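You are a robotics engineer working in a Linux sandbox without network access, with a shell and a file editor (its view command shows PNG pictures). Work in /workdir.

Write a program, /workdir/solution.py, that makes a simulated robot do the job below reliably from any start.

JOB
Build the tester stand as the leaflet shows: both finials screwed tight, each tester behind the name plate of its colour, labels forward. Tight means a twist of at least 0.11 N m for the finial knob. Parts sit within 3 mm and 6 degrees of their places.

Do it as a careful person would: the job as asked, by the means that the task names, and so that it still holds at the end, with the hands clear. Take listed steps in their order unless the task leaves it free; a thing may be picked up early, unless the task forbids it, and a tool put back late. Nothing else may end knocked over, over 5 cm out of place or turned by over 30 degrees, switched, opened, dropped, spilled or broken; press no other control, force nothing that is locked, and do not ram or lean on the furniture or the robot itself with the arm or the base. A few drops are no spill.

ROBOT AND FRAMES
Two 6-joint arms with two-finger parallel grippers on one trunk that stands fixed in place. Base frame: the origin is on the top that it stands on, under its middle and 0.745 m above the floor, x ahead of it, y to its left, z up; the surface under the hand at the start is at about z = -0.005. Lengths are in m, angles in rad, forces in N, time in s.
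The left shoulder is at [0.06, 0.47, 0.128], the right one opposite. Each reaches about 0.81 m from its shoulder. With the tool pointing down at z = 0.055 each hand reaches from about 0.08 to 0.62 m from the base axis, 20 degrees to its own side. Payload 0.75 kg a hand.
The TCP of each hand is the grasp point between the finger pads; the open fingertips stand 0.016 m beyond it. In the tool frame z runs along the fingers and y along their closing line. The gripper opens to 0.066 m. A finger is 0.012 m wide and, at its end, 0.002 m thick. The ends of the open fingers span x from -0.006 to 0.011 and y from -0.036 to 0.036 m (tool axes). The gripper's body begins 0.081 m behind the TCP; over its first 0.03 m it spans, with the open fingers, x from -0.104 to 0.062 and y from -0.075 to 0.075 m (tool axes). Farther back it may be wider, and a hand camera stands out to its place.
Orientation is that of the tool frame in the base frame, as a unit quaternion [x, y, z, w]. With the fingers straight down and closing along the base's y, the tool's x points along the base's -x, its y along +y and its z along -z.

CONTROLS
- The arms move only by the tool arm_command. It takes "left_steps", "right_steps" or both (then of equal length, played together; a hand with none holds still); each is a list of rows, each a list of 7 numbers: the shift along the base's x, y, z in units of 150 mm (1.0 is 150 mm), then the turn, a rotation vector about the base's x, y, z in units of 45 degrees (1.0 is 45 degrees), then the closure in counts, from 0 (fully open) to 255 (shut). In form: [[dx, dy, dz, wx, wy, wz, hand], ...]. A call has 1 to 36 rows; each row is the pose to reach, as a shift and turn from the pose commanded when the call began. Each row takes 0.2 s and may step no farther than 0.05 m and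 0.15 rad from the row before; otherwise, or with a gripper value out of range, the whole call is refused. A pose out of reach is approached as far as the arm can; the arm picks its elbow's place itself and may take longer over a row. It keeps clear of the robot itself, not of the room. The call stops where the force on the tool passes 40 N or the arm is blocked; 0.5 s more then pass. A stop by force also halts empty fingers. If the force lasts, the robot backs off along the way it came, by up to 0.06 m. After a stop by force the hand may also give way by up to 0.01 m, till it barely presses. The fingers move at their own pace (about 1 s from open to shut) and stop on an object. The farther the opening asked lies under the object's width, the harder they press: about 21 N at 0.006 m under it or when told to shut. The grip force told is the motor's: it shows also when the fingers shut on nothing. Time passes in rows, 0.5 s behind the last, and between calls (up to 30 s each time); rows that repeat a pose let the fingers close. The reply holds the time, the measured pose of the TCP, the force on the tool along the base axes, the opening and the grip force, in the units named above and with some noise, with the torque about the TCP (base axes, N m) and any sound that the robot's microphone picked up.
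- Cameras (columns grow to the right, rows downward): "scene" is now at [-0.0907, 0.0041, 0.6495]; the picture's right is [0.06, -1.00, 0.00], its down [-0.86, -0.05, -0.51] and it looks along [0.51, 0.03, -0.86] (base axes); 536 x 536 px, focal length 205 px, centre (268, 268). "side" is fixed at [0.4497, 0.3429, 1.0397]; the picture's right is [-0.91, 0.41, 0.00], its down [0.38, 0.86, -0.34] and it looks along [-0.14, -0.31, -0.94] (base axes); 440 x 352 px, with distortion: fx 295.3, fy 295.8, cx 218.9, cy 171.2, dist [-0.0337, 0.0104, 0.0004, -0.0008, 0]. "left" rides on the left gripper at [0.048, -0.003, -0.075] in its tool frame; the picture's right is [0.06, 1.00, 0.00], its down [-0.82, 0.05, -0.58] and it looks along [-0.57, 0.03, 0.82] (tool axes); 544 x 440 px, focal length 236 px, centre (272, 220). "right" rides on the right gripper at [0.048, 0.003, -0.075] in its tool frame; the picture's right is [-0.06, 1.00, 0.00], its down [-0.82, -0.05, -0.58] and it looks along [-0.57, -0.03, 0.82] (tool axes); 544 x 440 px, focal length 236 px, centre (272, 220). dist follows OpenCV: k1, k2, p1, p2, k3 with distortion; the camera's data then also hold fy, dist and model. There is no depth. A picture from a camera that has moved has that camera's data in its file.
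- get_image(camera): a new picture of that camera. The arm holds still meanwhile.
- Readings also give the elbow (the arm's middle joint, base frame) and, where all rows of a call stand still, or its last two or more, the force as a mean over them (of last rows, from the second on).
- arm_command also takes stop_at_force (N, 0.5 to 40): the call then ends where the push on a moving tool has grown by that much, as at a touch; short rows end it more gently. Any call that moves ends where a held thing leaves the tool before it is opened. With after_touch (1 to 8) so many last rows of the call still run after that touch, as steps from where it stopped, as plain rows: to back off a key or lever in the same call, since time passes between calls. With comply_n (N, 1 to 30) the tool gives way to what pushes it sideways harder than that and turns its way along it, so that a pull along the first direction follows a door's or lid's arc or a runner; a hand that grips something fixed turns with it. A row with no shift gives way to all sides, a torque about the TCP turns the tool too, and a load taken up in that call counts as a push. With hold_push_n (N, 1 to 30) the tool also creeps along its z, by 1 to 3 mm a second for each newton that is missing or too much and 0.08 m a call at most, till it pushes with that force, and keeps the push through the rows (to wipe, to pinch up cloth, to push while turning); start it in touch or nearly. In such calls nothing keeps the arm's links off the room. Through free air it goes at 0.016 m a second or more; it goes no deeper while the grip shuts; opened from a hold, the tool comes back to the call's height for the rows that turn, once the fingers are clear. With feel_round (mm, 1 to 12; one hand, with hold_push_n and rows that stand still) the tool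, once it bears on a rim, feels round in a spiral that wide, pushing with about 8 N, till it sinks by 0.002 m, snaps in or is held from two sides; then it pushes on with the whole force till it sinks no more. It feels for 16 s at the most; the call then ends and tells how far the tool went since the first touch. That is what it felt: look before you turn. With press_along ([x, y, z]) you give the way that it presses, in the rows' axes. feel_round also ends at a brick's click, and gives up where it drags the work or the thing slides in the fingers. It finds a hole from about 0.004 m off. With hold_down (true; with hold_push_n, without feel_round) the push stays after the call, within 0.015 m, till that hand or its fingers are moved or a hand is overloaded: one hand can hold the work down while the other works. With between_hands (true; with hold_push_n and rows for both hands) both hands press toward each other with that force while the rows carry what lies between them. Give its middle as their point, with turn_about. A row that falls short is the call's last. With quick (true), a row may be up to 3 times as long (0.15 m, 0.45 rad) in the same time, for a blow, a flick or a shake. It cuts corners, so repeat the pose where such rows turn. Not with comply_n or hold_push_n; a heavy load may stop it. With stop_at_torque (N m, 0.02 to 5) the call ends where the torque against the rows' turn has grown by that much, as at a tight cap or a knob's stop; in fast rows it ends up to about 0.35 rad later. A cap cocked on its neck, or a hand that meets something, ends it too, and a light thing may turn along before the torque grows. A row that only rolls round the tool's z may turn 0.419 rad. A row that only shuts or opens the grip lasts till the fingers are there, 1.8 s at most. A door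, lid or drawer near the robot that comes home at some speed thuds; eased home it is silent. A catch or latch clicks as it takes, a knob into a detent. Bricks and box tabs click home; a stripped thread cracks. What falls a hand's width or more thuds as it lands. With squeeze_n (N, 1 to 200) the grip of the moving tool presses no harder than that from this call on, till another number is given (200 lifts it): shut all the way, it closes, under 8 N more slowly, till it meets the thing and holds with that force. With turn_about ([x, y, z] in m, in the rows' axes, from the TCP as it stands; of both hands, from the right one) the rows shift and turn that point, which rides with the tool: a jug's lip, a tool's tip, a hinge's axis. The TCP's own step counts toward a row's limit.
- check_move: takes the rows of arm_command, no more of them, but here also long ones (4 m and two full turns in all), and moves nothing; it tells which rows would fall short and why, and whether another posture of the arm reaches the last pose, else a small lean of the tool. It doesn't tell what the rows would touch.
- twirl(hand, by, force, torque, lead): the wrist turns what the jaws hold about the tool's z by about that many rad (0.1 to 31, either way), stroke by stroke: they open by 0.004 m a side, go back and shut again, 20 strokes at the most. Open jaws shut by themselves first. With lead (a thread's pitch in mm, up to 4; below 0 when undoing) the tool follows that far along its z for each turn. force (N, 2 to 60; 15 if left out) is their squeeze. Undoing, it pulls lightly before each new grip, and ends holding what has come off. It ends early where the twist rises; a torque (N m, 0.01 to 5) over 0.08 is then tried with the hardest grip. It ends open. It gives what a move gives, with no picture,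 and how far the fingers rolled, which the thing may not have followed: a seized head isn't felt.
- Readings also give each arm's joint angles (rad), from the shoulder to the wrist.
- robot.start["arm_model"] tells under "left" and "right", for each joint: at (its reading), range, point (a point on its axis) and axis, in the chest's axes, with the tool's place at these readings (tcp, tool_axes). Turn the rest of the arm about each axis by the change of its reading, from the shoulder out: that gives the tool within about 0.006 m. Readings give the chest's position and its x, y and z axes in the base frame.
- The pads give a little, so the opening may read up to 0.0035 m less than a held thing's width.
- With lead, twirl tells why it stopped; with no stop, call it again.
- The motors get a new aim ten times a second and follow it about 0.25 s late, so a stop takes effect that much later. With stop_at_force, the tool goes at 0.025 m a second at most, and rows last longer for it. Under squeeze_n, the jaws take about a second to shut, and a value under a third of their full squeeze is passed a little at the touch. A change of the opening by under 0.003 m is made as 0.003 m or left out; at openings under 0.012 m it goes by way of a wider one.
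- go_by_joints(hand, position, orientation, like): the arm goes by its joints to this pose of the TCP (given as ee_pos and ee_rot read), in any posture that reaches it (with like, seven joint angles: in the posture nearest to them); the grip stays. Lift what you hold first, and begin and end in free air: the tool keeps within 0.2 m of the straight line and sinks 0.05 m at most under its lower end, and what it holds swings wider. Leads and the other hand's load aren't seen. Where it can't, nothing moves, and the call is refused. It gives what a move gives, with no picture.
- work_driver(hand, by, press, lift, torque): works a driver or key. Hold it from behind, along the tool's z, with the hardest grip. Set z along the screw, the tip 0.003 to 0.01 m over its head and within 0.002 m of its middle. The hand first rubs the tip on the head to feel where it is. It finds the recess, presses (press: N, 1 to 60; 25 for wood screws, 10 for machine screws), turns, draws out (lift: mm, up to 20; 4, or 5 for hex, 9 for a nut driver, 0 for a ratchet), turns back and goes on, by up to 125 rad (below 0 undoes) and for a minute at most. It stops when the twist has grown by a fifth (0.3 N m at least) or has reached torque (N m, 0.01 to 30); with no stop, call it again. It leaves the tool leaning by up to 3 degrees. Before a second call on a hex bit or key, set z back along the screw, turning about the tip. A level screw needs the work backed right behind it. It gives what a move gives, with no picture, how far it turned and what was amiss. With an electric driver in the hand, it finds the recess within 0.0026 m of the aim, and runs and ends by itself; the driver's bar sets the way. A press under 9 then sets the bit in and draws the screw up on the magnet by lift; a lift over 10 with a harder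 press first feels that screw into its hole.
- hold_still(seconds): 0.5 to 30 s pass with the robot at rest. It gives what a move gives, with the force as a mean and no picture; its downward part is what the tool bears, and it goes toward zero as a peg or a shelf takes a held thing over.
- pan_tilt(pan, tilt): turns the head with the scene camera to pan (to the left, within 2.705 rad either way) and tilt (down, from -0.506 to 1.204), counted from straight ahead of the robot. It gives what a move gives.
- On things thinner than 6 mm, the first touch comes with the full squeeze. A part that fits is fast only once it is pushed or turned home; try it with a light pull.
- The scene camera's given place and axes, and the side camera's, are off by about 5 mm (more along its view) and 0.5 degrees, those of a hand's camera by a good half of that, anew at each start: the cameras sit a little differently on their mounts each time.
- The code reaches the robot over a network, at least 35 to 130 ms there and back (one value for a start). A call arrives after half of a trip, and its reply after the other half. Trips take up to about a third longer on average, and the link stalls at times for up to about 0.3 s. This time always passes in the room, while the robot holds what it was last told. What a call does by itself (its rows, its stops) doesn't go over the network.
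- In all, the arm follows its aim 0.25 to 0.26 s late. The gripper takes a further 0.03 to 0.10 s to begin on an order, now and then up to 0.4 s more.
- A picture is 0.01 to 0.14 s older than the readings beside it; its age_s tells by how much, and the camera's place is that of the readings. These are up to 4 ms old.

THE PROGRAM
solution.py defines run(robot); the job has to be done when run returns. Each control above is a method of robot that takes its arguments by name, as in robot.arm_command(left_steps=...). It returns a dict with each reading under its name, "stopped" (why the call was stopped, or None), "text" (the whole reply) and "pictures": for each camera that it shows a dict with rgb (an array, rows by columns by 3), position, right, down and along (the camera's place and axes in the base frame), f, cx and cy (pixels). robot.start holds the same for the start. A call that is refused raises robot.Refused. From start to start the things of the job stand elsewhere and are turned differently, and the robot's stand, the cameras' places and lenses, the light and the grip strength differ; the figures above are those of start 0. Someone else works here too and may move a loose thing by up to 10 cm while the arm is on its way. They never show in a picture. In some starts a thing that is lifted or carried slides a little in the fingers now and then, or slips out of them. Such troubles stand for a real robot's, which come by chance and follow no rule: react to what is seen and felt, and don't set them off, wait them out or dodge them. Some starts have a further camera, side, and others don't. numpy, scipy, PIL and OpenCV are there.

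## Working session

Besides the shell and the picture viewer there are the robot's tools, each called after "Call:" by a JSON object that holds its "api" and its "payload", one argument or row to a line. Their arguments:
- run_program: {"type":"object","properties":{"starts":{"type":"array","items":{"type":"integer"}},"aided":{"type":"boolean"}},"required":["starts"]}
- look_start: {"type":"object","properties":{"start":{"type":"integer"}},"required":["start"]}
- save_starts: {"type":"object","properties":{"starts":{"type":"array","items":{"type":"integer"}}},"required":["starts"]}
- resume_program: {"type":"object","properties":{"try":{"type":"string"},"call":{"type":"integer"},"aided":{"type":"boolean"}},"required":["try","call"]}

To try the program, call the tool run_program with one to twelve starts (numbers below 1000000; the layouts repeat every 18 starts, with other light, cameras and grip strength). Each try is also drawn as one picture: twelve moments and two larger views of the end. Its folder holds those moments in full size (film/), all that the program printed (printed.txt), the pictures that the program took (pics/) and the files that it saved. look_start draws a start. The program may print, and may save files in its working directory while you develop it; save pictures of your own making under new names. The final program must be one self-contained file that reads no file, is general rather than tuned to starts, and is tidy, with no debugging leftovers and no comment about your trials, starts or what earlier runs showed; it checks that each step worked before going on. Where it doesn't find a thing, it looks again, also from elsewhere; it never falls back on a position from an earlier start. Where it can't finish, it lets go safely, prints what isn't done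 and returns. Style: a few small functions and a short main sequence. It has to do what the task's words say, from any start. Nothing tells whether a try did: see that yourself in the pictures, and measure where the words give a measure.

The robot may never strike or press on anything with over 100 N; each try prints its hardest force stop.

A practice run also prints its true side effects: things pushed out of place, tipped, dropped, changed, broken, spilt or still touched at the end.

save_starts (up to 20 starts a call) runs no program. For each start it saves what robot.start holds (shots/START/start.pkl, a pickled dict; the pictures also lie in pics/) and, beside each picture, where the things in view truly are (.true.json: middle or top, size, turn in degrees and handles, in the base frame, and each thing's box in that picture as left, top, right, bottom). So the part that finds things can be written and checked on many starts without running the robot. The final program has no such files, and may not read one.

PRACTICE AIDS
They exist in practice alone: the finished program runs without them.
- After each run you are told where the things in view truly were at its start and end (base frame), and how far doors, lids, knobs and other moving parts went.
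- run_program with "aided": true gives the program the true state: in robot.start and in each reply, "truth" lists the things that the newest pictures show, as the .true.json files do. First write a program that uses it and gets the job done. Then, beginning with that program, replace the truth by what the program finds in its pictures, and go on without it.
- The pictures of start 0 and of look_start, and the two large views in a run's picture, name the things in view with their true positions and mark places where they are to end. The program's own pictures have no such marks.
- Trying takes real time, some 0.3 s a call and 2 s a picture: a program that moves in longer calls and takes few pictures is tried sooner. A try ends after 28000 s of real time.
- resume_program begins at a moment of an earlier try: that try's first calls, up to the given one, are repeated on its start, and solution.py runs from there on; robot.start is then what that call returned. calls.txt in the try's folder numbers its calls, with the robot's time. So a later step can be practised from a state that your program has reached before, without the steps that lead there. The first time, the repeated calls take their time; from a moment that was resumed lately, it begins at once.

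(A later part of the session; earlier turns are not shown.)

```bash
cd /workdir && cat src/g_*.py src/h_*.py src/i_*.py
```

```text
# ---------------------------------------------------------------- finding things

def best_fit(shape, guesses, views, slack, screens=()):
    return max((Fit(shape, guess, views, slack, screens) for guess in guesses), key=lambda fit: fit.quality)


def find_large(shape, view, around, reach, angles, height_slack=0.):
    """The best fit of an upright shape within reach of a point."""
    poses, shifts = [shift(*around) @ turn(z=angle) for angle in angles], grid(reach, 6)
    scores = sweep(shape, poses, shifts, [view], 0.7, 200)
    guesses = [shift(*shifts[scores[i].argmax()]) @ poses[i] for i in np.argsort(-scores.max(1))[:6]]
    return best_fit(shape, guesses, [view], spread([4, 4, height_slack], [0, 0, 2]))


def surface_height(cell, points, *but):
    """Height of the table, mat, plinth or riser under each point."""
    height = np.full(len(points), cell.table)
    for shape, pose in cell.solids(*but):
        if shape in (PLINTH, RISER, *MATS.values()):
            over = shape.distance(apply(inv(pose), points) * [1, 1, 0] + shape.middle) < 0
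            height[over] = np.maximum(height[over], pose[2, 3] + 2 * shape.middle[2])
    return height


def resting(shape, attitude):
    """The pose in which a shape rests on the origin in this attitude."""
    x, y, _ = apply(attitude, shape.middle)
    return shift(-x, -y, -apply(attitude, shape.points)[:, 2].min()) @ attitude


def attitudes(shape, step):
    """The ways in which a shape can stand, and those in which it can lie."""
    headings = [turn(z=angle) for angle in range(0, 360, step)]
    standing = {TESTER: [turn()], CUP: [turn()], FINIAL: [turn(), turn(x=180)], RISER: headings}
    return standing.get(shape, []), [level @ turn(x=-90) @ turn(z=90 * (shape in ROUND)) for level in headings]


def likely_poses(cell, thing, poses, views, around, reach):
    """The four shifts of these poses, within reach of a point, that the views bear out best."""
    step, blur = (3, 0.7) if thing.shape.radius < 30 else (4, 1.5)
    found = []
    for tile in grid(reach, 96) + around:
        shifts = tile + grid(48, step)
        shifts[:, 2] = surface_height(cell, shifts)
        scores = sweep(thing.shape, poses, shifts, views, blur, 40, cell.solids(), [thing.hue])
        found.append(np.c_[scores.max(0), scores.argmax(0), shifts])
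    found = np.vstack(found)
    for _ in range(4):
        best = found[found[:, 0].argmax()]
        yield shift(*best[2:]) @ poses[int(best[1])]
        found = found[norm(found[:, 2:4] - best[2:4], axis=1) > 20]


def showing(cell, thing, pose, views):
    """The nearest views that would show the thing at this pose."""
    core = apply(pose, thing.shape.core)
    views = [view for view in views if view.sees(core, cell.solids(thing)).mean() > 0.4]
    return sorted(views, key=lambda view: norm(view.pose[:3, 3] - core[0]))[:6]


def confirm(cell, thing, guesses, views, slack):
    """Takes the guess for the thing's pose at which outline and colour fit best, if they fit."""
    best = 0.4
    for guess in guesses:
        near = showing(cell, thing, guess, views)
        fit = Fit(thing.shape, guess, near, slack, cell.solids(thing), guess @ shift(*thing.shape.middle))
        colour = sum(view.likeness(apply(fit.pose, [thing.shape.core]), thing.hue)[0] for view in near) / (len(near) + 0.1)
        log("   ", thing.name, "colour %.2f" % colour, len(near), fit.pose[:3, 3], fit.pose[2, 2].round(2))  # LOG
        if fit.quality * min(1, colour / 0.35) > best:
            best, thing.pose = fit.quality * min(1, colour / 0.35), fit.pose
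    return best > 0.4


def find(cell, thing, views, around, reach):
    """Looks for a loose thing in the views."""
    thing.pose, thing.sunk, thing.holder = None, 0, None
    for group in filter(None, attitudes(thing.shape, 10)):
        guesses = list(likely_poses(cell, thing, [resting(thing.shape, one) for one in group], views, around, reach))
        if thing.shape is RISER:
            guesses += [guess @ turn(z=180) for guess in guesses]
        if confirm(cell, thing, guesses, views, spread(2, [2, 2, 0 if thing.shape in ROUND else 3])):
            if thing.shape is TESTER and is_upright(thing.pose):
                thing.pose = thing.pose @ turn(z=read_label(cell, thing, thing.pose, views))
            return True
    return False


def read_label(cell, tester, pose, views):
    """The angle about its axis from a tester's front, at this pose, to where the views show its label."""
    angles = np.arange(-180, 180, 1.)
    outward = np.c_[np.sin(angles * DEG), -np.cos(angles * DEG), 0 * angles]
    points = apply(pose, 15 * outward[:, None] + np.outer([14, 17, 57, *range(28, 50, 3)], [0, 0, 1]))
    pale = 1e-5 * np.cos(angles * DEG)
    for view in views:
        eye = apply(inv(pose), view.pose[:3, 3]) - [0, 0, 40]
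        facing = (outward * unit(eye * [1, 1, 0] - 15 * outward)).sum(1)
        seen = view.sees(points.reshape(-1, 3), cell.solids(tester)).reshape(len(angles), -1) & (facing > 0.5)[:, None]
        if seen[:, :3].sum() > 20:
            saturation = view.colours(points)[1]
            paleness = np.clip(1.5 - 3 * saturation / np.percentile(saturation[:, :3][seen[:, :3]], 70), -1, 1)
            pale += (seen * paleness)[:, 3:].mean(1) * (facing - 0.5) * norm(eye[:2]) * 1e4 / norm(eye) ** 3
    score = (np.cos((angles[:, None] - angles) * DEG) > np.cos(LABEL_SPAN * DEG)) @ pale
    return angles[score.argmax()]


def track(cell, thing, view, slack, screens=()):
    """Corrects a thing's pose from a view that shows enough of it."""
    fit = Fit(thing.shape, thing.pose, [view], slack, cell.solids(thing) + list(screens))
    if fit.quality > 0.45 and fit.count > 60:
        cell.move(thing, fit.pose)
        return True
    return False


def search(cell, thing):
    """Looks for a lost thing: near where it last was, then everywhere."""
    around, views = np.r_[thing.last_known[:2], cell.table], []
    nearer = cell.arms[int(around[1] < 0)]
    rounds = [(nearer, [(around, 270, swing, 10) for swing in (-60, 0, 60)], around, 144)]
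    rounds += [(arm, [((330, 0, 0), 340, swing, 10) for swing in (-40, 40)] + SURVEY_STANDS[arm.side], (340, 0, 0), (288, 576))
               for arm in (nearer, nearer.other)]
    for arm, stands, middle, reach in rounds:
        arm.other.park()
        views += [arm.look_at(np.array(target), *stand) for target, *stand in stands]
        if find(cell, thing, views, middle, reach):
            return
    raise Trouble(f"the {thing.name} is not to be found")


# ---------------------------------------------------------------- the first look round

# Camera stands: distance, swing, tilt and roll, after the point looked at where there is one.
CALIBRATION_STANDS = [(340, 0, 10, 0), (340, 50, 15, 0), (350, -50, 20, 30), (360, 0, 25, -80), (330, 0, 10, 110), (380, 20, 35, 10)]
SURVEY_STANDS = {
    "left": [((300, 260, 0), 350, 30, 0), ((300, 260, 0), 350, -30, 0), ((450, 200, 0), 370, 20, 10)],
    "right": [((200, -230, 0), 350, 20, -20), ((420, -230, 0), 360, -20, 0), ((480, -380, 0), 370, 0, 5),
              ((330, -330, 0), 350, 60, -5), ((300, -450, 0), 370, -80, 10), ((330, -300, 0), 400, -70, 22)]}
# The slots of the two trays, and the way that the stand faces the robot.
POST_SLOTS, HEADER_SLOTS = [(-75, 100), (75, 100)], [(0, 106)]
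PLATE_SLOTS = [(-72, -41), (0, -41), (72, -41), (-40, -106), (40, -106)]
FACING = -90
ROUGHLY_FACING = range(FACING - 30, FACING + 31, 2)


def find_plinth(cell):
    """Finds the plinth and the table in the head's picture, which it returns."""
    for pan in (0., 0.3, -0.3):
        view = cell.overview(pan)
        fit = find_large(PLINTH, view, (300, 0, -5), (150, 200), range(0, 360, 5), height_slack=6)
        if fit.quality > 0.5:
            cell.plinth.pose = fit.pose
            cell.scenery.append((WALLS, find_large(TABLE, view, (310, 0, fit.pose[2, 3]), (120, 160), range(-105, -74)).pose))
            return view
    raise Trouble("the plinth is not to be seen")


def sight_plinth(cell, view, slack):
    fit = Fit(PLINTH, cell.plinth.pose, [view], slack, frame=view.pose)
    if fit.quality < 0.55 or fit.count < 120:
        return []
    doubt = 9 * inv(fit.information + 1e-6 * np.eye(6)) + np.diag(spread(0.3, 0.06) ** 2)
    return [(view, inv(fit.pose) @ view.pose, np.linalg.cholesky(inv(doubt)).T)]


def calibrate(cell, sightings):
    """Solves for the arms' errors and the plinth's pose from (view, camera on plinth, weights)."""
    start = cell.plinth.pose

    def misfit(unknown):
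        for arm, share in zip(cell.arms, unknown[4:].reshape(2, -1)):
            arm.links.errors = share * ERROR_SIZES
        cell.plinth.pose = start @ shift(*unknown[:3] * 30) @ turn(z=unknown[3] * 3)
        return np.concatenate([unknown] + [weights @ untwist(inv(view.arm.camera(view.q)) @ cell.plinth.pose @ seen)
                                           for view, seen, weights in sightings])

    known = np.concatenate([np.zeros(4)] + [arm.links.errors / ERROR_SIZES for arm in cell.arms])
    return misfit(least_squares(misfit, known, method="lm", max_nfev=200).x)[len(known):].reshape(-1, 6)


def look_round(cell):
    """Calibrates both arms on the plinth and returns their views of the whole table."""
    sightings, views = [], []
    for arm in cell.arms:
        for stand in CALIBRATION_STANDS * 2:
            if sum(view.arm is arm for view, *_ in sightings) < len(CALIBRATION_STANDS):
                views.append(arm.look_at(apply(cell.plinth.pose, PLINTH.middle * 2), *stand))
                sightings += sight_plinth(cell, views[-1], spread(8, 3.5))
                calibrate(cell, sightings)
        for target, *stand in SURVEY_STANDS[arm.side]:
            views.append(arm.look_at(np.array(target), *stand))
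            sightings += sight_plinth(cell, views[-1], spread(3, 0.7))
        arm.park()
        tops = [sample(view.rgb, view.project(apply(view.pose @ inv(seen), [grid((120, 80), 10) + [0, 0, 32]])))[0]
                for view, seen, _ in sightings if view.arm is arm]
        if len(tops) < 5:
            raise Trouble(f"the {arm.side} camera does not make out the plinth")
        arm.white = np.percentile(np.vstack(tops[:5]), 60, axis=0).astype(np.float32)
    log("calibration", calibrate(cell, sightings).std(1).round(1))  # LOG
    calibrate(cell, sightings)
    for view in views:
        view.correct(view.arm.camera(view.q))
    return views


def survey(cell):
    """Finds the furniture and the parts; a part that is not found keeps no pose."""
    cell.scenery.insert(0, (UNEXPLORED, shift()))
    for arm in cell.arms:
        arm.follow([arm.q - [0, 0.11, 0, 0, 0, 0]], step=20)
    for arm in cell.arms:
        arm.park()
    overview = find_plinth(cell)
    first_guess = cell.plinth.pose
    views = look_round(cell)
    correction = cell.plinth.pose @ inv(first_guess)
    overview.correct(correction @ overview.pose)
    cell.scenery = cell.scenery[1:-1] + [(WALLS, correction @ cell.scenery[-1][1])]
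    cell.table = cell.plinth.pose[2, 3]
    for shape, x, y in ((LEAFLET, 530, 0), (MATS["left"], 330, 270), (MATS["right"], 330, -290)):
        rough = find_large(shape, overview, (x, y, cell.table), 150, ROUGHLY_FACING)
        cell.scenery.append((shape, Fit(shape, rough.pose, views, spread([5, 5, 0], [0, 0, 1]), cell.solids()).pose))
    for things, side, slots in ((cell.posts, "right", POST_SLOTS), ([cell.header], "left", HEADER_SLOTS),
                                (cell.plates, "left", PLATE_SLOTS)):
        free = [dict(cell.scenery)[MATS[side]] @ shift(x, y, 14 - SLOT_DEPTH) for x, y in slots]
        for thing in things:
            if confirm(cell, thing, free[:1] if thing.shape is POST else free, views, spread([1.5, 1.5, 0.5], 0.7)):
                thing.sunk = SLOT_DEPTH
                free = [slot for slot in free if norm(slot[:3, 3] - thing.pose[:3, 3]) > 15]
    find(cell, cell.riser, views, (340, 300, 0), (144, 192))
    for thing in (*cell.testers, cell.cup, *cell.finials):
        find(cell, thing, views, (340, -180, 0), (240, 384))
    log('SURVEY', cell)  # LOG


# ---------------------------------------------------------------- choosing a grip

SYMMETRY = {FINIAL: 1, CUP: 1, POST: 180}  # degrees
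Move = namedtuple("Move", "merit arm grip spot")


class Grip:
    """The tool's pose on a part. Grips of one kind are the same but for the part's symmetry."""

    def __init__(self, shape, point, azimuth, tilt, width, cost, beyond=0):
        self.pose = shift(*point) @ pointing(azimuth, tilt) @ shift(z=-beyond)
        self.tilt, self.width, self.cost = tilt, width, cost
        self.kind = (point, tilt, width, azimuth % SYMMETRY.get(shape, 360))


def grips(shape, points, azimuths, tilts, width, cost=0., beyond=0):
    """Grips at the given points; the first point and the first tilt are the best."""
    found = [Grip(shape, point, azimuth, tilt, width, cost + 2 * points.index(point) + abs(tilt - tilts[0]) / 8, beyond)
             for point, azimuth, tilt in product(points, azimuths, tilts)]
    return [grip for grip in found if PALM.distance(apply(inv(grip.pose), shape.points)).min() > 8]


ACROSS, ALONG, ALL_ROUND = (0, 180), (90, 270), range(0, 360, 15)
FACING_LABEL_EDGE = [90 + side * angle for side in (1, -1) for angle in (30, 45, 60, 75, 90)]
GRIPS = {
    PLINTH: grips(PLINTH, [(0, -12.5, 28)], ACROSS, [-10], 18, beyond=14),
    RISER: grips(RISER, [(0, 0, 27), (0, 0, 37)], ACROSS, [0, 20, -20, 35], 56)
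    + grips(RISER, [(0, -17.8, 40)], ACROSS, [0, 15, -20], 20.4, cost=8),
    POST: grips(POST, [(0, 0, 150), (0, 0, 172)], ACROSS, [15, 0, 30, 40, 50, 65, -20, -35, -50], 22)
    + grips(POST, [(0, 0, 150), (0, 0, 172)], ALONG, [15, 0, 30, 50, 65, -30], 18, cost=2),
    HEADER: grips(HEADER, [(0, 0, 62), (-35, 0, 62), (-70, 0, 62), (35, 0, 62)], ACROSS, [0, 15, 30, -15, -30], 3),
    PLATE: grips(PLATE, [(0, 0, 22)], ALONG, [15, 0, 30, -15, -30], 40, beyond=8)
    + grips(PLATE, [(0, 0, 22)], ACROSS, [0, 20, 35, -20], 3, cost=8, beyond=8),
    FINIAL: grips(FINIAL, [(0, 0, 10), (0, 0, 13)], ALL_ROUND[::2], [0, 25, -25, 50, -40], 24, beyond=9),
    TESTER: grips(TESTER, [(0, 0, 46)], FACING_LABEL_EDGE, [25, 10, 40, 0, 55, 70], 30, beyond=5)
    + grips(TESTER, [(0, 0, 73)], FACING_LABEL_EDGE, [15, 5, 30], 18, cost=3, beyond=11),
    CUP: grips(CUP, [(0, 0, 42)], ALL_ROUND, [25, 10, 40, 55, 70, -5, -20, -35, -50], 30, beyond=5)}
LIFT = 28


def backed_off(tool, by=60):
    return shift(*by * unit([0, 0, 1] - tool[:3, 2])) @ tool


def merit(cell, arm, thing, grip, spot):
    """How much room the arm has to take the thing from a spot or leave it there; None if it can't."""
    tool = spot.pose @ grip.pose
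    if tool[2, 2] > -0.3 or abs(tool[2, 1]) > 0.2:
        return None
    stands = [arm.links.joints_for(at, 0) for at in (shift(z=8) @ tool, backed_off(tool), shift(z=spot.depth + LIFT) @ tool)]
    if not all(arm.links.allows(q, 0.03) for q in stands):
        return None
    others, width, room = cell.solids(thing), min(grip.width + 14, OPEN), 16
    if cell.gap(hand_solids(tool, width), others, 1) < 1:
        return None
    for q, opening in zip(stands, (width, OPEN, grip.width)):
        room = cell.gap(arm.solids(q, opening), others, room)
    at_ease = sum(arm.links.allows(q, margin) for q in stands for margin in (0.08, 0.15))
    return room + 0.7 * at_ease - grip.cost if room > 4 else None


def ways(cell, thing, spot, wanted=None):
    """The best move at a spot for each (arm, kind of grip), or for those wanted."""
    best, screwing = {}, spot.holder in cell.posts
    for arm, grip in product(cell.arms, GRIPS[thing.shape]):
        if (wanted is None or (arm, grip.kind) in wanted) and not (screwing and grip.tilt):
            value = merit(cell, arm, thing, grip, spot)
            if value is not None and value > best.get((arm, grip.kind), [-np.inf])[0]:
                best[arm, grip.kind] = Move(value, arm, grip, spot)
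    return best


def resting_spots(cell, thing):
    """Free spots at which a thing can be put down, to be taken anew or by the other hand."""
    here = apply(thing.pose, [thing.shape.middle])
    places = [((x, y, cell.table), None) for x, y in ((130, -220), (60, -220), (80, -150), (110, 200))]
    places += [((*here[0, :2], surface_height(cell, here, thing)[0]), None)] * (not thing.sunk)
    if thing.shape in (*ROUND, POST):
        places += [(apply(cell.plinth.pose, (x, -30, 32)), cell.plinth) for x in (-110, -37.5, 37.5, 110)]
    poses = [turn(z=angle) for angle in range(0, SYMMETRY.get(thing.shape, 360), 60)]
    if thing.shape is FINIAL and thing.pose[2, 2] < -0.5:
        poses, places = attitudes(FINIAL, 45)[1], [place for place in places if not place[1]]
    spots = [Spot(shift(*at) @ resting(thing.shape, pose), 0, holder) for (at, holder), pose in product(places, poses)]
    if thing.shape in (PLATE, HEADER):
        spots = [other.seat for other in cell.plates if other.shape is thing.shape]
    for spot in spots:
        level = apply(spot.pose, thing.shape.points)[:, 2].min() + spot.depth + 3
        higher = [(shape, pose) for shape, pose in cell.solids(thing) if apply(pose, shape.points)[:, 2].max() > level]
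        if clearance([(thing.shape, spot.pose)], higher, 10) >= 10:
            yield spot


def plan(cell, thing, goal):
    """The next move towards the goal: straight there or, where that is cramped, by way of resting spots."""
    def joined(one, other):
        return min(one, other) + 0.1 * abs(one - other)

    def best(moves):
        return max([(joined(move.merit, onward[key].merit), i) for i, (key, move) in enumerate(moves.items())
                    if key in onward], default=(-np.inf, 0))

    taking, onward = ways(cell, thing, Spot(thing.pose, thing.sunk, thing.holder)), ways(cell, thing, goal)
    log("plan", thing.name, len(taking), len(onward), best(taking))  # LOG
    if best(taking)[0] < 4 and taking and thing.shape is not PLINTH:
        for moves in [ways(cell, thing, spot) for spot in resting_spots(cell, thing)] * 2:
            rest = best(moves)[0] - 5
            for key, move in moves.items():
                value = joined(move.merit, max(rest, -50 if is_upright(move.spot.pose) else -100))
                if key not in onward or value > onward[key].merit:
                    onward[key] = move._replace(merit=value)
    value, index = best(taking)
    if value == -np.inf:
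        raise Trouble(f"no hand can bring the {thing.name} to its place")
    key, (_, arm, grip, _) = list(taking.items())[index]
    spot = onward[key].spot
    log("move", arm.side, key[1], round(taking[key].merit, 1), round(value, 1), spot.pose[:3, 3], spot.pose[2, 2].round(1))  # LOG
    return Move(value, arm, grip, spot._replace(pose=spot.pose @ onward[key].grip.pose @ inv(grip.pose)))


def plinth_spot(cell):
    """The free place, facing the robot, at which each arm best reaches the top of the post on its side."""
    def strain(pose):
        reaches = [norm((apply(pose, post.at) - arm.links.shoulder)[:2]) for post, arm in zip(cell.posts, cell.arms)]
        return max(reaches) + 0.7 * abs(pose[0, 3] - 205) + 1.5 * abs(heading(pose) - FACING)

    poses = [shift(x, y, cell.table) @ turn(z=FACING + angle)
             for x, y, angle in product(range(175, 380, 15), range(-120, 121, 5), range(-12, 13, 3))]
    small = [solid for solid in cell.solids() if solid[0] in ROUND]
    for pose in sorted(poses, key=strain):
        if all(clearance([(PLINTH, pose)], solids, gap) >= gap for solids, gap in ((small, 25), (cell.solids(cell.plinth), 7))):
            log("plinth spot", pose[:3, 3], heading(pose), strain(pose), strain(cell.plinth.pose))  # LOG
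            return Spot(pose if strain(pose) < strain(cell.plinth.pose) - 20 else cell.plinth.pose, 0, None)
    return Spot(cell.plinth.pose, 0, None)
```

```bash
cd /workdir && cat src/j_*.py src/z_*.py dev.py tools.py ed.py lg.sh smoke.py
```

```text
# ---------------------------------------------------------------- picking and placing

PECKS = [(0, 0), (0, 0), *circle(0, 0, 0, 2, 6)[[0, 3, 1, 4, 2, 5], :2]]
FINIAL_TORQUE, THREAD_PITCH = 0.16, 1.0


def track_holder(cell, holder, view, screens=()):
    if holder:
        track(cell, cell.plinth, view, spread([2.5, 2.5, 0.5], [0, 0, 0.7]), screens)
    if holder not in (None, cell.plinth):
        track(cell, holder, view, spread([1, 1, 0], 0), screens)


def look_again(cell, arm, thing):
    """Locates a thing finely from where the hand is; it counts as lost if it isn't there."""
    view, before = arm.photograph(), thing.pose
    track_holder(cell, thing.holder, view)
    if thing.shape is PLINTH:
        found = track(cell, thing, view, spread([5, 5, 1], [0, 0, 2]))
    else:
        swivel = abs(thing.pose[2, :3]) * [4, 4, 0 if thing.shape in ROUND else 1.5]
        found = confirm(cell, thing, [thing.pose], [view], spread(2.5 - abs(thing.pose[2, :3]), 0.1 + swivel))
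    if not found:
        thing.lose(before)
        raise Trouble(f"the {thing.name} is not where it was")
    if thing.shape is TESTER and is_upright(thing.pose):
        thing.pose = thing.pose @ turn(z=read_label(cell, thing, thing.pose, [view]))
    log("SEEN", thing, thing.pose)  # LOG


def pick(cell, arm, thing, grip):
    """Takes a thing up, unless a close look shows that it needs another grip."""
    arm.other.park()
    arm.opening, planned = OPEN, thing.pose
    arm.travel(arm.links.joints_for(backed_off(planned @ grip.pose)))
    look_again(cell, arm, thing)
    if (abs(difference(thing.pose, planned)) > spread(8, 10)).any():
        return
    tool = thing.pose @ grip.pose
    arm.opening = min(grip.width + 16, OPEN)
    for pose, within in ((backed_off(tool, 32), 1.5), (tool, 0.7)):
        arm.slide(pose, step=8)
        arm.settle(pose, within)
    arm.opening = 0
    arm.follow([], rest=8)
    log("gripped", thing.name, round(arm.width, 1), difference(arm.pose, tool) / spread(1, 1))  # LOG
    if not max(grip.width - 5, 0.7) < arm.width < grip.width + 3:
        raise Trouble(f"the fingers missed the {thing.name}")
    arm.load, arm.grip = thing, inv(arm.pose) @ thing.pose
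    above = shift(z=thing.sunk + LIFT) @ arm.pose
    thing.sunk, thing.holder = 0, None
    arm.slide(above, step=6)
    arm.settle(above, 3)
    log("lifted", round(arm.width, 1), cell.readings[arm.side + "_contact_force"])  # LOG


def check_hold(cell, arm, holder):
    """Locates the held thing and what it is to go on, in the same picture."""
    view, shape = arm.photograph(), arm.load.shape
    tool = arm.links.true_pose(view.q)
    track_holder(cell, holder, view, [(shape, tool @ arm.grip)])
    fit = Fit(shape, tool @ arm.grip, [view], spread([2, 1, 2], [1.5, 4, 2]), cell.solids(), tool)
    if fit.quality > 0.35:
        spin = heading(inv(fit.pose) @ tool @ arm.grip) * (shape in ROUND)
        arm.grip = inv(tool) @ fit.pose @ turn(z=spin)
    if shape is TESTER:
        spin = read_label(cell, arm.load, tool @ arm.grip, [view])
        log("label in hand", spin)  # LOG
        arm.grip = arm.grip @ turn(z=spin * (abs(spin) < 12))
    log("HELD", arm.load, tool @ arm.grip)  # LOG


def lower(arm, goal, depth):
    """Lowers the held thing till it rests. Returns how far above its goal that is."""
    hover = shift(z=depth + 5) @ goal @ inv(arm.grip)
    arm.slide(hover, step=4)
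    arm.settle(hover, 0.5 if depth else 1.2, arm.grip[:3, 3])
    log("hover", difference(arm.pose @ arm.grip, goal) / spread(1, 1))  # LOG
    seated = shift(z=(goal - arm.pose @ arm.grip)[2, 3]) @ arm.pose
    for height in [*np.arange(depth - 5, -2, -7), -6, -9]:
        arm.slide(shift(z=height) @ seated, step=3)
        above = (arm.pose - seated)[2, 3]
        if above > height + 3.5:
            break
    log("down", height, difference(arm.pose @ arm.grip, goal) / spread(1, 1), arm.cell.readings[arm.side + "_contact_force"])  # LOG
    return above


def screw_tight(cell, arm):
    for _ in range(4):
        reply = cell.call("twirl", hand=arm.side, by=30, force=15, torque=FINIAL_TORQUE, lead=THREAD_PITCH)
        arm.trim()
        if reply["stopped"] or "tight" in reply["text"] or "twist" in reply["text"]:
            return


def let_go(arm):
    """Takes the push off, opens a little and backs away."""
    arm.follow([arm.q])
    arm.load, arm.opening = None, min(arm.width + 16, OPEN)
    arm.follow([], rest=5)
    arm.slide(backed_off(arm.pose), step=10, rest=0)
    arm.opening = OPEN
    arm.follow([], rest=4)
    arm.trim()


def place(cell, arm, spot):
    """Sets the held thing down at a spot, feeling round for the way in where it meets a rim."""
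    thing, (goal, depth, holder) = arm.load, spot
    arm.travel(arm.links.joints_for(shift(z=depth + LIFT) @ goal @ inv(arm.grip)))
    on_holder = inv(holder.pose) @ goal if holder else None
    for peck in PECKS:
        arm.slide(shift(z=depth + 17) @ goal @ inv(arm.grip), step=6)
        arm.trim()
        check_hold(cell, arm, holder)
        goal = holder.pose @ on_holder if holder else goal
        if lower(arm, shift(*peck) @ goal, depth) < (2 + depth / 2 if depth else 8) or thing.shape is FINIAL:
            break
    else:
        raise Trouble(f"the {thing.name} does not go in")
    if holder in cell.posts:
        screw_tight(cell, arm)
        arm.opening = arm.width
    cell.move(thing, goal)
    thing.sunk, thing.holder = depth, holder
    let_go(arm)
    look_again(cell, arm, thing)
    log("placed", thing.name, difference(thing.pose, holder.pose @ on_holder if holder else goal) / spread(1, 1))  # LOG


def recover(cell):
    """After a trouble: notes what was dropped and gets the hands clear."""
    for arm in cell.arms:
        if arm.load and arm.width < 1:
            arm.load.lose(arm.pose)
            arm.load = None
        if arm.load:
            arm.slide(shift(z=25) @ arm.pose)
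        elif arm.opening < OPEN:
            let_go(arm)


def is_at(thing, spot):
    off = inv(spot.pose) @ thing.pose
    period = SYMMETRY.get(thing.shape, 360)
    return (thing.holder is spot.holder and norm(off[:3, 3]) < 4 and off[2, 2] > np.cos(4 * DEG)
            and abs((heading(off) + period / 2) % period - period / 2) < 3.5)


def bring(cell, thing):
    """Gets a thing into its place, in as many moves as that takes."""
    move = None
    for _ in range(8):
        try:
            if not (move and move.arm.load):
                if thing.pose is None:
                    search(cell, thing)
                goal = thing.seat if thing.base else plinth_spot(cell)
                if is_at(thing, goal):
                    return
                move = plan(cell, thing, goal)
                pick(cell, move.arm, thing, move.grip)
            if move.arm.load:
                place(cell, move.arm, move.spot)
        except Trouble as trouble:
            print(f"Trying again: {trouble}.")
            recover(cell)
    raise Trouble(f"the {thing.name} could not be put in its place")


def run(robot):
    cell = Cell(robot)
    survey(cell)
    for thing in cell.things:
        try:
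            bring(cell, thing)
        except Trouble as trouble:
            print(trouble)
            if any(arm.load for arm in cell.arms):
                return
    for arm in cell.arms:
        arm.park()


# ================= practice-only logging
import pickle as _pk, time as _tm, traceback as _tb, sys as _sys
np.set_printoptions(precision=2, suppress=True, linewidth=170)
_L = dict(calls=[], views=[], fits=[], notes=[]); _T0 = _tm.process_time(); _W0 = _tm.time()
_logf = open('log.txt', 'w')
def _tp(t): return shift(*np.array(t['centre']) * 1000) @ turn(z=t['yaw'])
def log(*a):
    if a[0] == 'SURVEY':
        c = a[1]; _L['survey'] = ([(t.name, _name(t.shape), t.pose, t.sunk) for t in c.things], _sol(c.scenery), len(_L['calls']))
        a = ('SURVEY missing', [t.name for t in c.things if t.pose is None], 'finials', [(t.pose[:3, 3].round(), t.pose[2, 2].round()) for t in c.finials if t.pose is not None])
    if a[0] in ('SEEN', 'HELD'):
        c = _L['cell']; T = _L['calls'][-1]['r'].get('truth')
        if not T: return
        _L['tp'] = ([t for t in T if t['name'] == 'display plinth'] + [_L.get('tp') or [t for t in _L['st'] if t['name'] == 'display plinth'][0]])[0]
        mine = inv(c.plinth.pose @ shift(z=16)) @ a[2] @ shift(*a[1].shape.middle)
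        t = min(T, key=lambda t: norm((inv(_tp(_L['tp'])) @ _tp(t) - mine)[:3, 3])); true = inv(_tp(_L['tp'])) @ _tp(t)
        a = (a[0], a[1].name, '|', t['name'], true[:3, 3].round(1), 'tilt', t['tilt'], 'err', (mine - true)[:3, 3].round(1), 'yaw err %.1f' % heading(inv(true) @ mine))
    print(f"[{len(_L['calls'])}]", *a, file=_logf, flush=True)
def _name(sh):
    for k, v in globals().items():
        if v is sh: return k
    for k, v in MATS.items():
        if v is sh: return f"MATS['{k}']"
def _sol(l): return [(_name(s), p) for s, p in l if _name(s)]
class _Robot:
    def __init__(s, r): s._r = r; s.start = r.start; s.Refused = r.Refused
    def __getattr__(s, n):
        def f(**k):
            r = getattr(s._r, n)(**k)
            who = [fr.name for fr in _tb.extract_stack()[:-1] if fr.name not in ('call', 'run', '<module>', 'f', 'g')][-5:]
            _L['calls'].append(dict(name=n, args=k, who=who, r={a: b for a, b in r.items() if a != 'pictures'},
                aims=[(a.aim, a.lead) for a in _L['cell'].arms] if 'cell' in _L else None))
            extra = [l for l in r['text'].split('\n') if l and not l.startswith(('time', 'left_', 'right_', 'chest', 'head', 'stops so far', 'stopped')) and 'joints allow' not in l]
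            if n != 'get_image' and (extra or r.get('stopped')): log('REPLY', n, r.get('stopped'), extra)
            return r
        return f
_vi = View.__init__
def _v(s, picture, pose, screens=()):
    _vi(s, picture, pose, screens); s.n = len(_L['calls'])
    _L['views'].append(dict(n=s.n, pic={k: v for k, v in picture.items() if k != 'rgb'}, pose=pose, screens=_sol(screens)))
View.__init__ = _v
_fi = Fit.__init__
def _f(s, shape, guess, views, slack, screens=(), frame=None):
    _fi(s, shape, guess, views, slack, screens, frame)
    who = _sys._getframe(1).f_code.co_name
    _L['fits'].append(dict(n=len(_L['calls']), who=who, shape=_name(shape), guess=guess, views=[(v.n, v.pose) for v in views], slack=slack, screens=_sol(screens), frame=frame, pose=s.pose, quality=s.quality, count=s.count))
    if not who.startswith('<'): log('fit', len(_L['fits']) - 1, who, _name(shape), 'q %.2f n %d' % (s.quality, s.count), 'moved', difference(s.pose, guess) / spread(1, 1))
Fit.__init__ = _f
_ci = Cell.__init__
def _c(s, robot): _ci(s, robot); _L['cell'] = s
Cell.__init__ = _c
_ti = Trouble.__init__
def _t(s, *a): _ti(s, *a); log('TROUBLE', *a, [fr.name for fr in _tb.extract_stack()[:-1]][-5:])
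Trouble.__init__ = _t
_run = run
def run(robot):
    _L['st'] = robot.start.get('truth')
    try: _run(_Robot(robot))
    except Exception as e: log(_tb.format_exc()); print('CRASH', repr(e))
    finally:
        c = _L.pop('cell'); _L['errors'] = [a.links.errors for a in c.arms]; _L['mounts'] = [a.mount for a in c.arms]
        _L['things'] = [(t.name, _name(t.shape), t.pose) for t in c.things]; _L['scenery'] = _sol(c.scenery)
        _L['start'] = {a: b for a, b in robot.start.items() if a != 'pictures'}
        _L['start']['pictures'] = {n: {k: v for k, v in p.items() if k != 'rgb'} for n, p in robot.start['pictures'].items()}
        log('END cpu %.0f wall %.0f sim %.0f pics %d' % (_tm.process_time() - _T0, _tm.time() - _W0, c.readings['time'], len(_L['views'])))
        _pk.dump(_L, open('log.pkl', 'wb'))
import glob,pickle,sys
exec(''.join(open(f).read() for f in sorted(glob.glob('/workdir/src/[a-y]_*.py'))))
np.set_printoptions(precision=2,suppress=True,linewidth=150)
def draw(view,items,scale=1,crop=None,flip=True):
    im=view.rgb[:,:,::-1].clip(0,255).astype('u1');im=cv2.resize(im,None,fx=scale,fy=scale,interpolation=cv2.INTER_CUBIC);allp=[]
    for k,(sh,po,*scr) in enumerate(items):
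        o=Outline(view,sh,po,po,scr[0] if scr else ())
        for u in o.pixels: cv2.circle(im,tuple(np.rint((u+.5)*scale-.5).astype(int).tolist()),1,[(0,0,255),(0,255,0),(255,255,0)][k%3],-1)
        allp.append(view.project(apply(po,sh.middle)))
    if crop:
        c=np.clip(allp[0]*scale,crop/2,np.array(im.shape[1::-1])-crop/2).astype(int);im=im[c[1]-crop//2:c[1]+crop//2,c[0]-crop//2:c[0]+crop//2]
    return np.ascontiguousarray(im[::-1,::-1] if flip else im)
def sheet(ims,cols,out='/workdir/v/a.png'):
    H=max(i.shape[0] for i in ims);W=max(i.shape[1] for i in ims)
    ims=[cv2.copyMakeBorder(i,0,H-i.shape[0],0,W-i.shape[1],0) for i in ims]
    while len(ims)%cols: ims.append(ims[0]*0)
    cv2.imwrite(out,np.vstack([np.hstack(ims[i:i+cols]) for i in range(0,len(ims),cols)]))
def campose(c):
    T=np.eye(4);T[:3,:3]=Rotation.from_matrix(np.c_[c['right'],c['down'],c['along']]).as_matrix();T[:3,3]=np.array(c['position'])*1000;return T
def eepose(r,s):
    T=np.eye(4);T[:3,:3]=Rotation.from_quat(r[s+'_ee_rot']).as_matrix();T[:3,3]=np.array(r[s+'_ee_pos'])*1000;return T
def tri(obs):
    A=np.zeros((3,3));b=np.zeros(3)
    for v,uv in obs:
        d=unit(v.pose[:3,:3]@np.r_[(np.array(uv)-v.centre)/v.focal,1]);M=np.eye(3)-np.outer(d,d);A+=M;b+=M@v.pose[:3,3]
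    return np.linalg.solve(A,b)
def onplane(v,uv,z):
    d=v.pose[:3,:3]@np.r_[(np.array(uv)-v.centre)/v.focal,1];return v.pose[:3,3]+d*(z-v.pose[2,3])/d[2]

import json,os
class Run:
    def __init__(s,n=None,k='*'):
        s.dir=sorted(glob.glob('/workdir/runs/*'))[-1] if n is None else glob.glob('/workdir/runs/%03d_start%s'%(int(n),k))[0]
        s.__dict__.update(pickle.load(open(s.dir+'/log.pkl','rb')));s.k=int(s.dir.split('start')[1]);s.cache={}
        fs=sorted((int(os.path.basename(f).split('_')[0]),f) for f in glob.glob(s.dir+'/pics/*.png'));ns=[i+1 for i,c in enumerate(s.calls) if c['name']=='get_image']
        s.files=dict(zip(ns[::-1],[f for _,f in fs][::-1]))
        s.links=[Linkage((60,y,128)) for y in(470,-470)]
        for l,e in zip(s.links,s.errors): l.errors=e
    def view(s,n,cal=False):
        e=[v for v in s.views if v['n']==n][0];f=s.files[n]
        v=View(dict(e['pic'],rgb=cv2.imread(f)[:,:,::-1]),e['pose'],[(eval(a),p) for a,p in e['screens']]);v.n=n;v.side=f.split('_')[-1][:-4]
        if v.side!='scene':
            i=v.side=='right';k=s.links[i];v.q=k.read_joints(campose(e['pic'])@inv(s.mounts[i]));v.tool=k.true_pose(v.q)
            if cal:
                p=v.tool@s.mounts[i]@twist(k.errors[-6:]);v.screens=[(a,p@inv(v.pose)@b) for a,b in v.screens];v.pose=p
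        return v
    def truth(s,n=None):
        return s.calls[n-1]['r']['truth'] if n else json.load(open(glob.glob(f'/workdir/shots/{s.k%18}/pics/*scene.true.json')[0]))['things']
    def showfit(s,i,scale=1,crop=None,nv=3):
        f=s.fits[i];out=[]
        for n,p in f['views'][:nv]:
            v=s.view(n);v.screens=[(a,p@inv(v.pose)@b) for a,b in v.screens];v.pose=p
            out.append(label(draw(v,[(eval(f['shape']),f['pose'],[(eval(a),b) for a,b in f['screens']])],scale,crop,v.side!='scene'),f"fit{i} pic{n} q{f['quality']:.2f}"))
        return out
    def pic(s,n,scale=1):
        f=s.files[n];im=cv2.imread(f)
        if 'scene' not in f and 'side' not in f: im=im[::-1,::-1]
        return label(cv2.resize(im,None,fx=scale,fy=scale,interpolation=cv2.INTER_AREA if scale<1 else cv2.INTER_CUBIC),f.split('/')[-1][:-4])
def label(im,t):
    im=np.ascontiguousarray(im);cv2.putText(im,str(t),(4,14),0,.45,(0,255,255),1);return im
def fake_cell(r):
    class R: start=r.start
    c=Cell(R)
    for a,e in zip(c.arms,r.errors): a.links.errors=e.copy()
    return c
def surveyed(n,k):
    r=Run(n,k);c=fake_cell(r);S=[];V=[]
    for f in r.fits:
        if f['who']=='sight_plinth':
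            m,p=f['views'][0];v=r.view(m);v.arm=c.arms[v.side=='right'];V.append(v)
            if f['count']>120 and f['quality']>.45:
                g=Fit(PLINTH,f['pose'],[v],spread(8,3.5),frame=v.pose);c.plinth.pose=shift(*g.pose[:3,3])@turn(z=heading(g.pose))
                S.append((v,inv(g.pose)@v.pose,np.linalg.cholesky(inv(9*inv(g.information)+np.diag(spread(.3,.06)**2))).T))
    calibrate(c,S)
    for v in V: v.correct(v.arm.camera(v.q))
    o=r.view(r.views[0]['n']);f=Fit(PLINTH,c.plinth.pose,[o],spread(8,.7),frame=o.pose);o.correct(c.plinth.pose@inv(f.pose)@o.pose)
    c.table=c.plinth.pose[2,3]
    return r,c,o,V
LINK=LOWER_LINK
for _f in('a','b'):
    if os.path.exists(f'/workdir/v/{_f}.png'): os.remove(f'/workdir/v/{_f}.png')

def furnished(n,k):
    r,c,o,V=surveyed(n,k)
    for sh,ar,re in((LEAFLET,(530,0),(120,150)),(MATS['left'],(330,270),(130,130)),(MATS['right'],(330,-290),(130,130))):
        f=find_large(sh,o,(*ar,c.table),re,range(-116,-63,2));g=Fit(sh,f.pose,V,spread([4,4,0],[0,0,1]),c.solids());c.scenery.append((sh,g.pose))
    return r,c,o,V
def tpose(t): return shift(*np.r_[t['centre'][:2],t['foot_top_z'][0]]*1000)@turn(z=t['yaw'])
def log(*a): pass
def restored(r,things=None,scenery=None,n=None):
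    c=fake_cell(r);c.readings=dict([k for k in r.calls[:n] if 'left_ee_pos' in k['r']][-1]['r'])
    c.scenery=[(eval(a),p) for a,p in scenery or r.scenery]
    for t,(nm,sh,p,*x) in zip(c.things,things or r.things):
        t.pose=p
        if x: t.sunk=x[0]
    c.table=c.plinth.pose[2,3]
    for a in c.arms: a.trim()
    return c
def sub(f,old,new):
    f='/workdir/src/'+[n for n in __import__('os').listdir('/workdir/src') if n.startswith(f+'_')][0] if len(f)==1 else f
    s=open(f).read();assert s.count(old)==1,(f,old,s.count(old));open(f,'w').write(s.replace(old,new))
def span(f,a,b,new):
    f='/workdir/src/'+[n for n in __import__('os').listdir('/workdir/src') if n.startswith(f+'_')][0] if len(f)==1 else f
    s=open(f).read();i=s.index(a);j=s.index(b,i) if b else len(s);open(f,'w').write(s[:i]+new+s[j:])
#!/bin/bash
# lg.sh run start from to [extra-exclude-regex]
grep -v -E "sight_plinth|colour|survey|${5:-zzzz}" /workdir/runs/$(printf %03d $1)_start$2/log.txt | awk -F'[][]' -v a=$3 -v b=$4 '$2>=a && $2<=b' | sed -E 's/ +/ /g; s/\[ /[/g; s/ \]/]/g; s/-?0\. /0 /g; s/np.float64|array//g; s/ moved / /; s/\(the readings.*measured one//' | cut -c1-${W:-190}
# smoke.py run start [full]: runs solution.py on an ideal mock robot from a logged survey (vision stubbed); log in /tmp/smoke/log.txt
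import sys,os,runpy,numpy as np,tools,time
from scipy.spatial.transform import Rotation
r=tools.Run(sys.argv[1],sys.argv[2]);os.makedirs('/tmp/smoke',exist_ok=True);os.chdir('/tmp/smoke')
G={};exec(compile(open('/workdir/solution.py').read(),'/workdir/solution.py','exec'),G)
class Mock:
    class Refused(Exception): pass
    def __init__(s):
        s.P={k:tools.eepose(r.start,k) for k in('left','right')};s.W={k:66. for k in s.P};s.t=0
        s.start=dict(r.start);s.start.pop('truth',0);s.M=dict(zip(s.P,r.mounts));s.want=0
    def rep(s,**k):
        d=dict(stopped=None,text='',time=s.t)
        for a,P in s.P.items(): d.update({a+'_ee_pos':P[:3,3]/1000,a+'_ee_rot':Rotation.from_matrix(P[:3,:3]).as_quat(),a+'_gripper_width':s.W[a]/1000,a+'_contact_force':[0,0,0],a+'_ft_torque':[0,0,0]})
        return dict(d,**k)
    def arm_command(s,**k):
        for a in s.P:
            rows=k.get(a+'_steps')
            if rows:
                assert 1<=len(rows)<=36;P0=s.P[a];s.t+=.2*len(rows)+.5
                for w in rows:
                    P=tools.moved(P0,np.array(w[:6])*np.repeat([150,np.pi/4],3));d=tools.difference(P,s.P[a]);assert np.linalg.norm(d[:3])<=50 and np.linalg.norm(d[3:])<=.15 and 0<=w[6]<=255,d;s.P[a]=P
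                s.W[a]=s.want if w[6]==255 else 66*(1-w[6]/255)
        return s.rep()
    def twirl(s,hand,**k): s.W[hand]=32;return s.rep(text=open('/workdir/twirl.txt').read())
    def pan_tilt(s,**k): return s.rep()
    def hold_still(s,**k): return s.rep()
    def get_image(s,camera):
        p=dict(r.start['pictures'][camera],rgb=np.full((440,544,3),100,'u1'))
        if camera in s.P: C=s.P[camera]@s.M[camera];p.update(position=C[:3,3]/1000,right=C[:3,0],down=C[:3,1],along=C[:3,2])
        return dict(pictures={camera:p},text='')
F=G['Fit'];fi=F.__init__
def f(s,*a,**k): fi(s,*a,**k);s.quality=.9*(s.count>0)
F.__init__=f;F.search=lambda s:None;F.refine=lambda s,x:None
G['View'].likeness=lambda s,p,h:np.ones(len(p));rl=G['read_label'];G['read_label']=lambda *a:0*np.nan_to_num(rl(*a))
sv=G['survey']
def survey(c):
    if len(sys.argv)>3: sv(c)
    th,sc,_=r.survey if hasattr(r,'survey') else (r.things,r.scenery,0)
    for a,e in zip(c.arms,r.errors): a.links.errors=e;c.robot._r.P[a.side]=a.links.read_pose(a.home)
    c.call('hold_still')
    for a in c.arms: a.trim()
    c.scenery=[(eval(a,G),p) for a,p in sc]
    for t,(n,sh,p,*x) in zip(c.things,th): t.pose=p;t.sunk=(x+[0])[0]
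    c.table=c.plinth.pose[2,3]
G['survey']=survey;pk=G['pick']
def pick(c,a,t,g): c.robot._r.want=g.width;return pk(c,a,t,g)
G['pick']=pick
np.seterr(all='ignore');G['run'](Mock());print(os.popen('grep -A30 Traceback log.txt;tail -1 log.txt').read())
```

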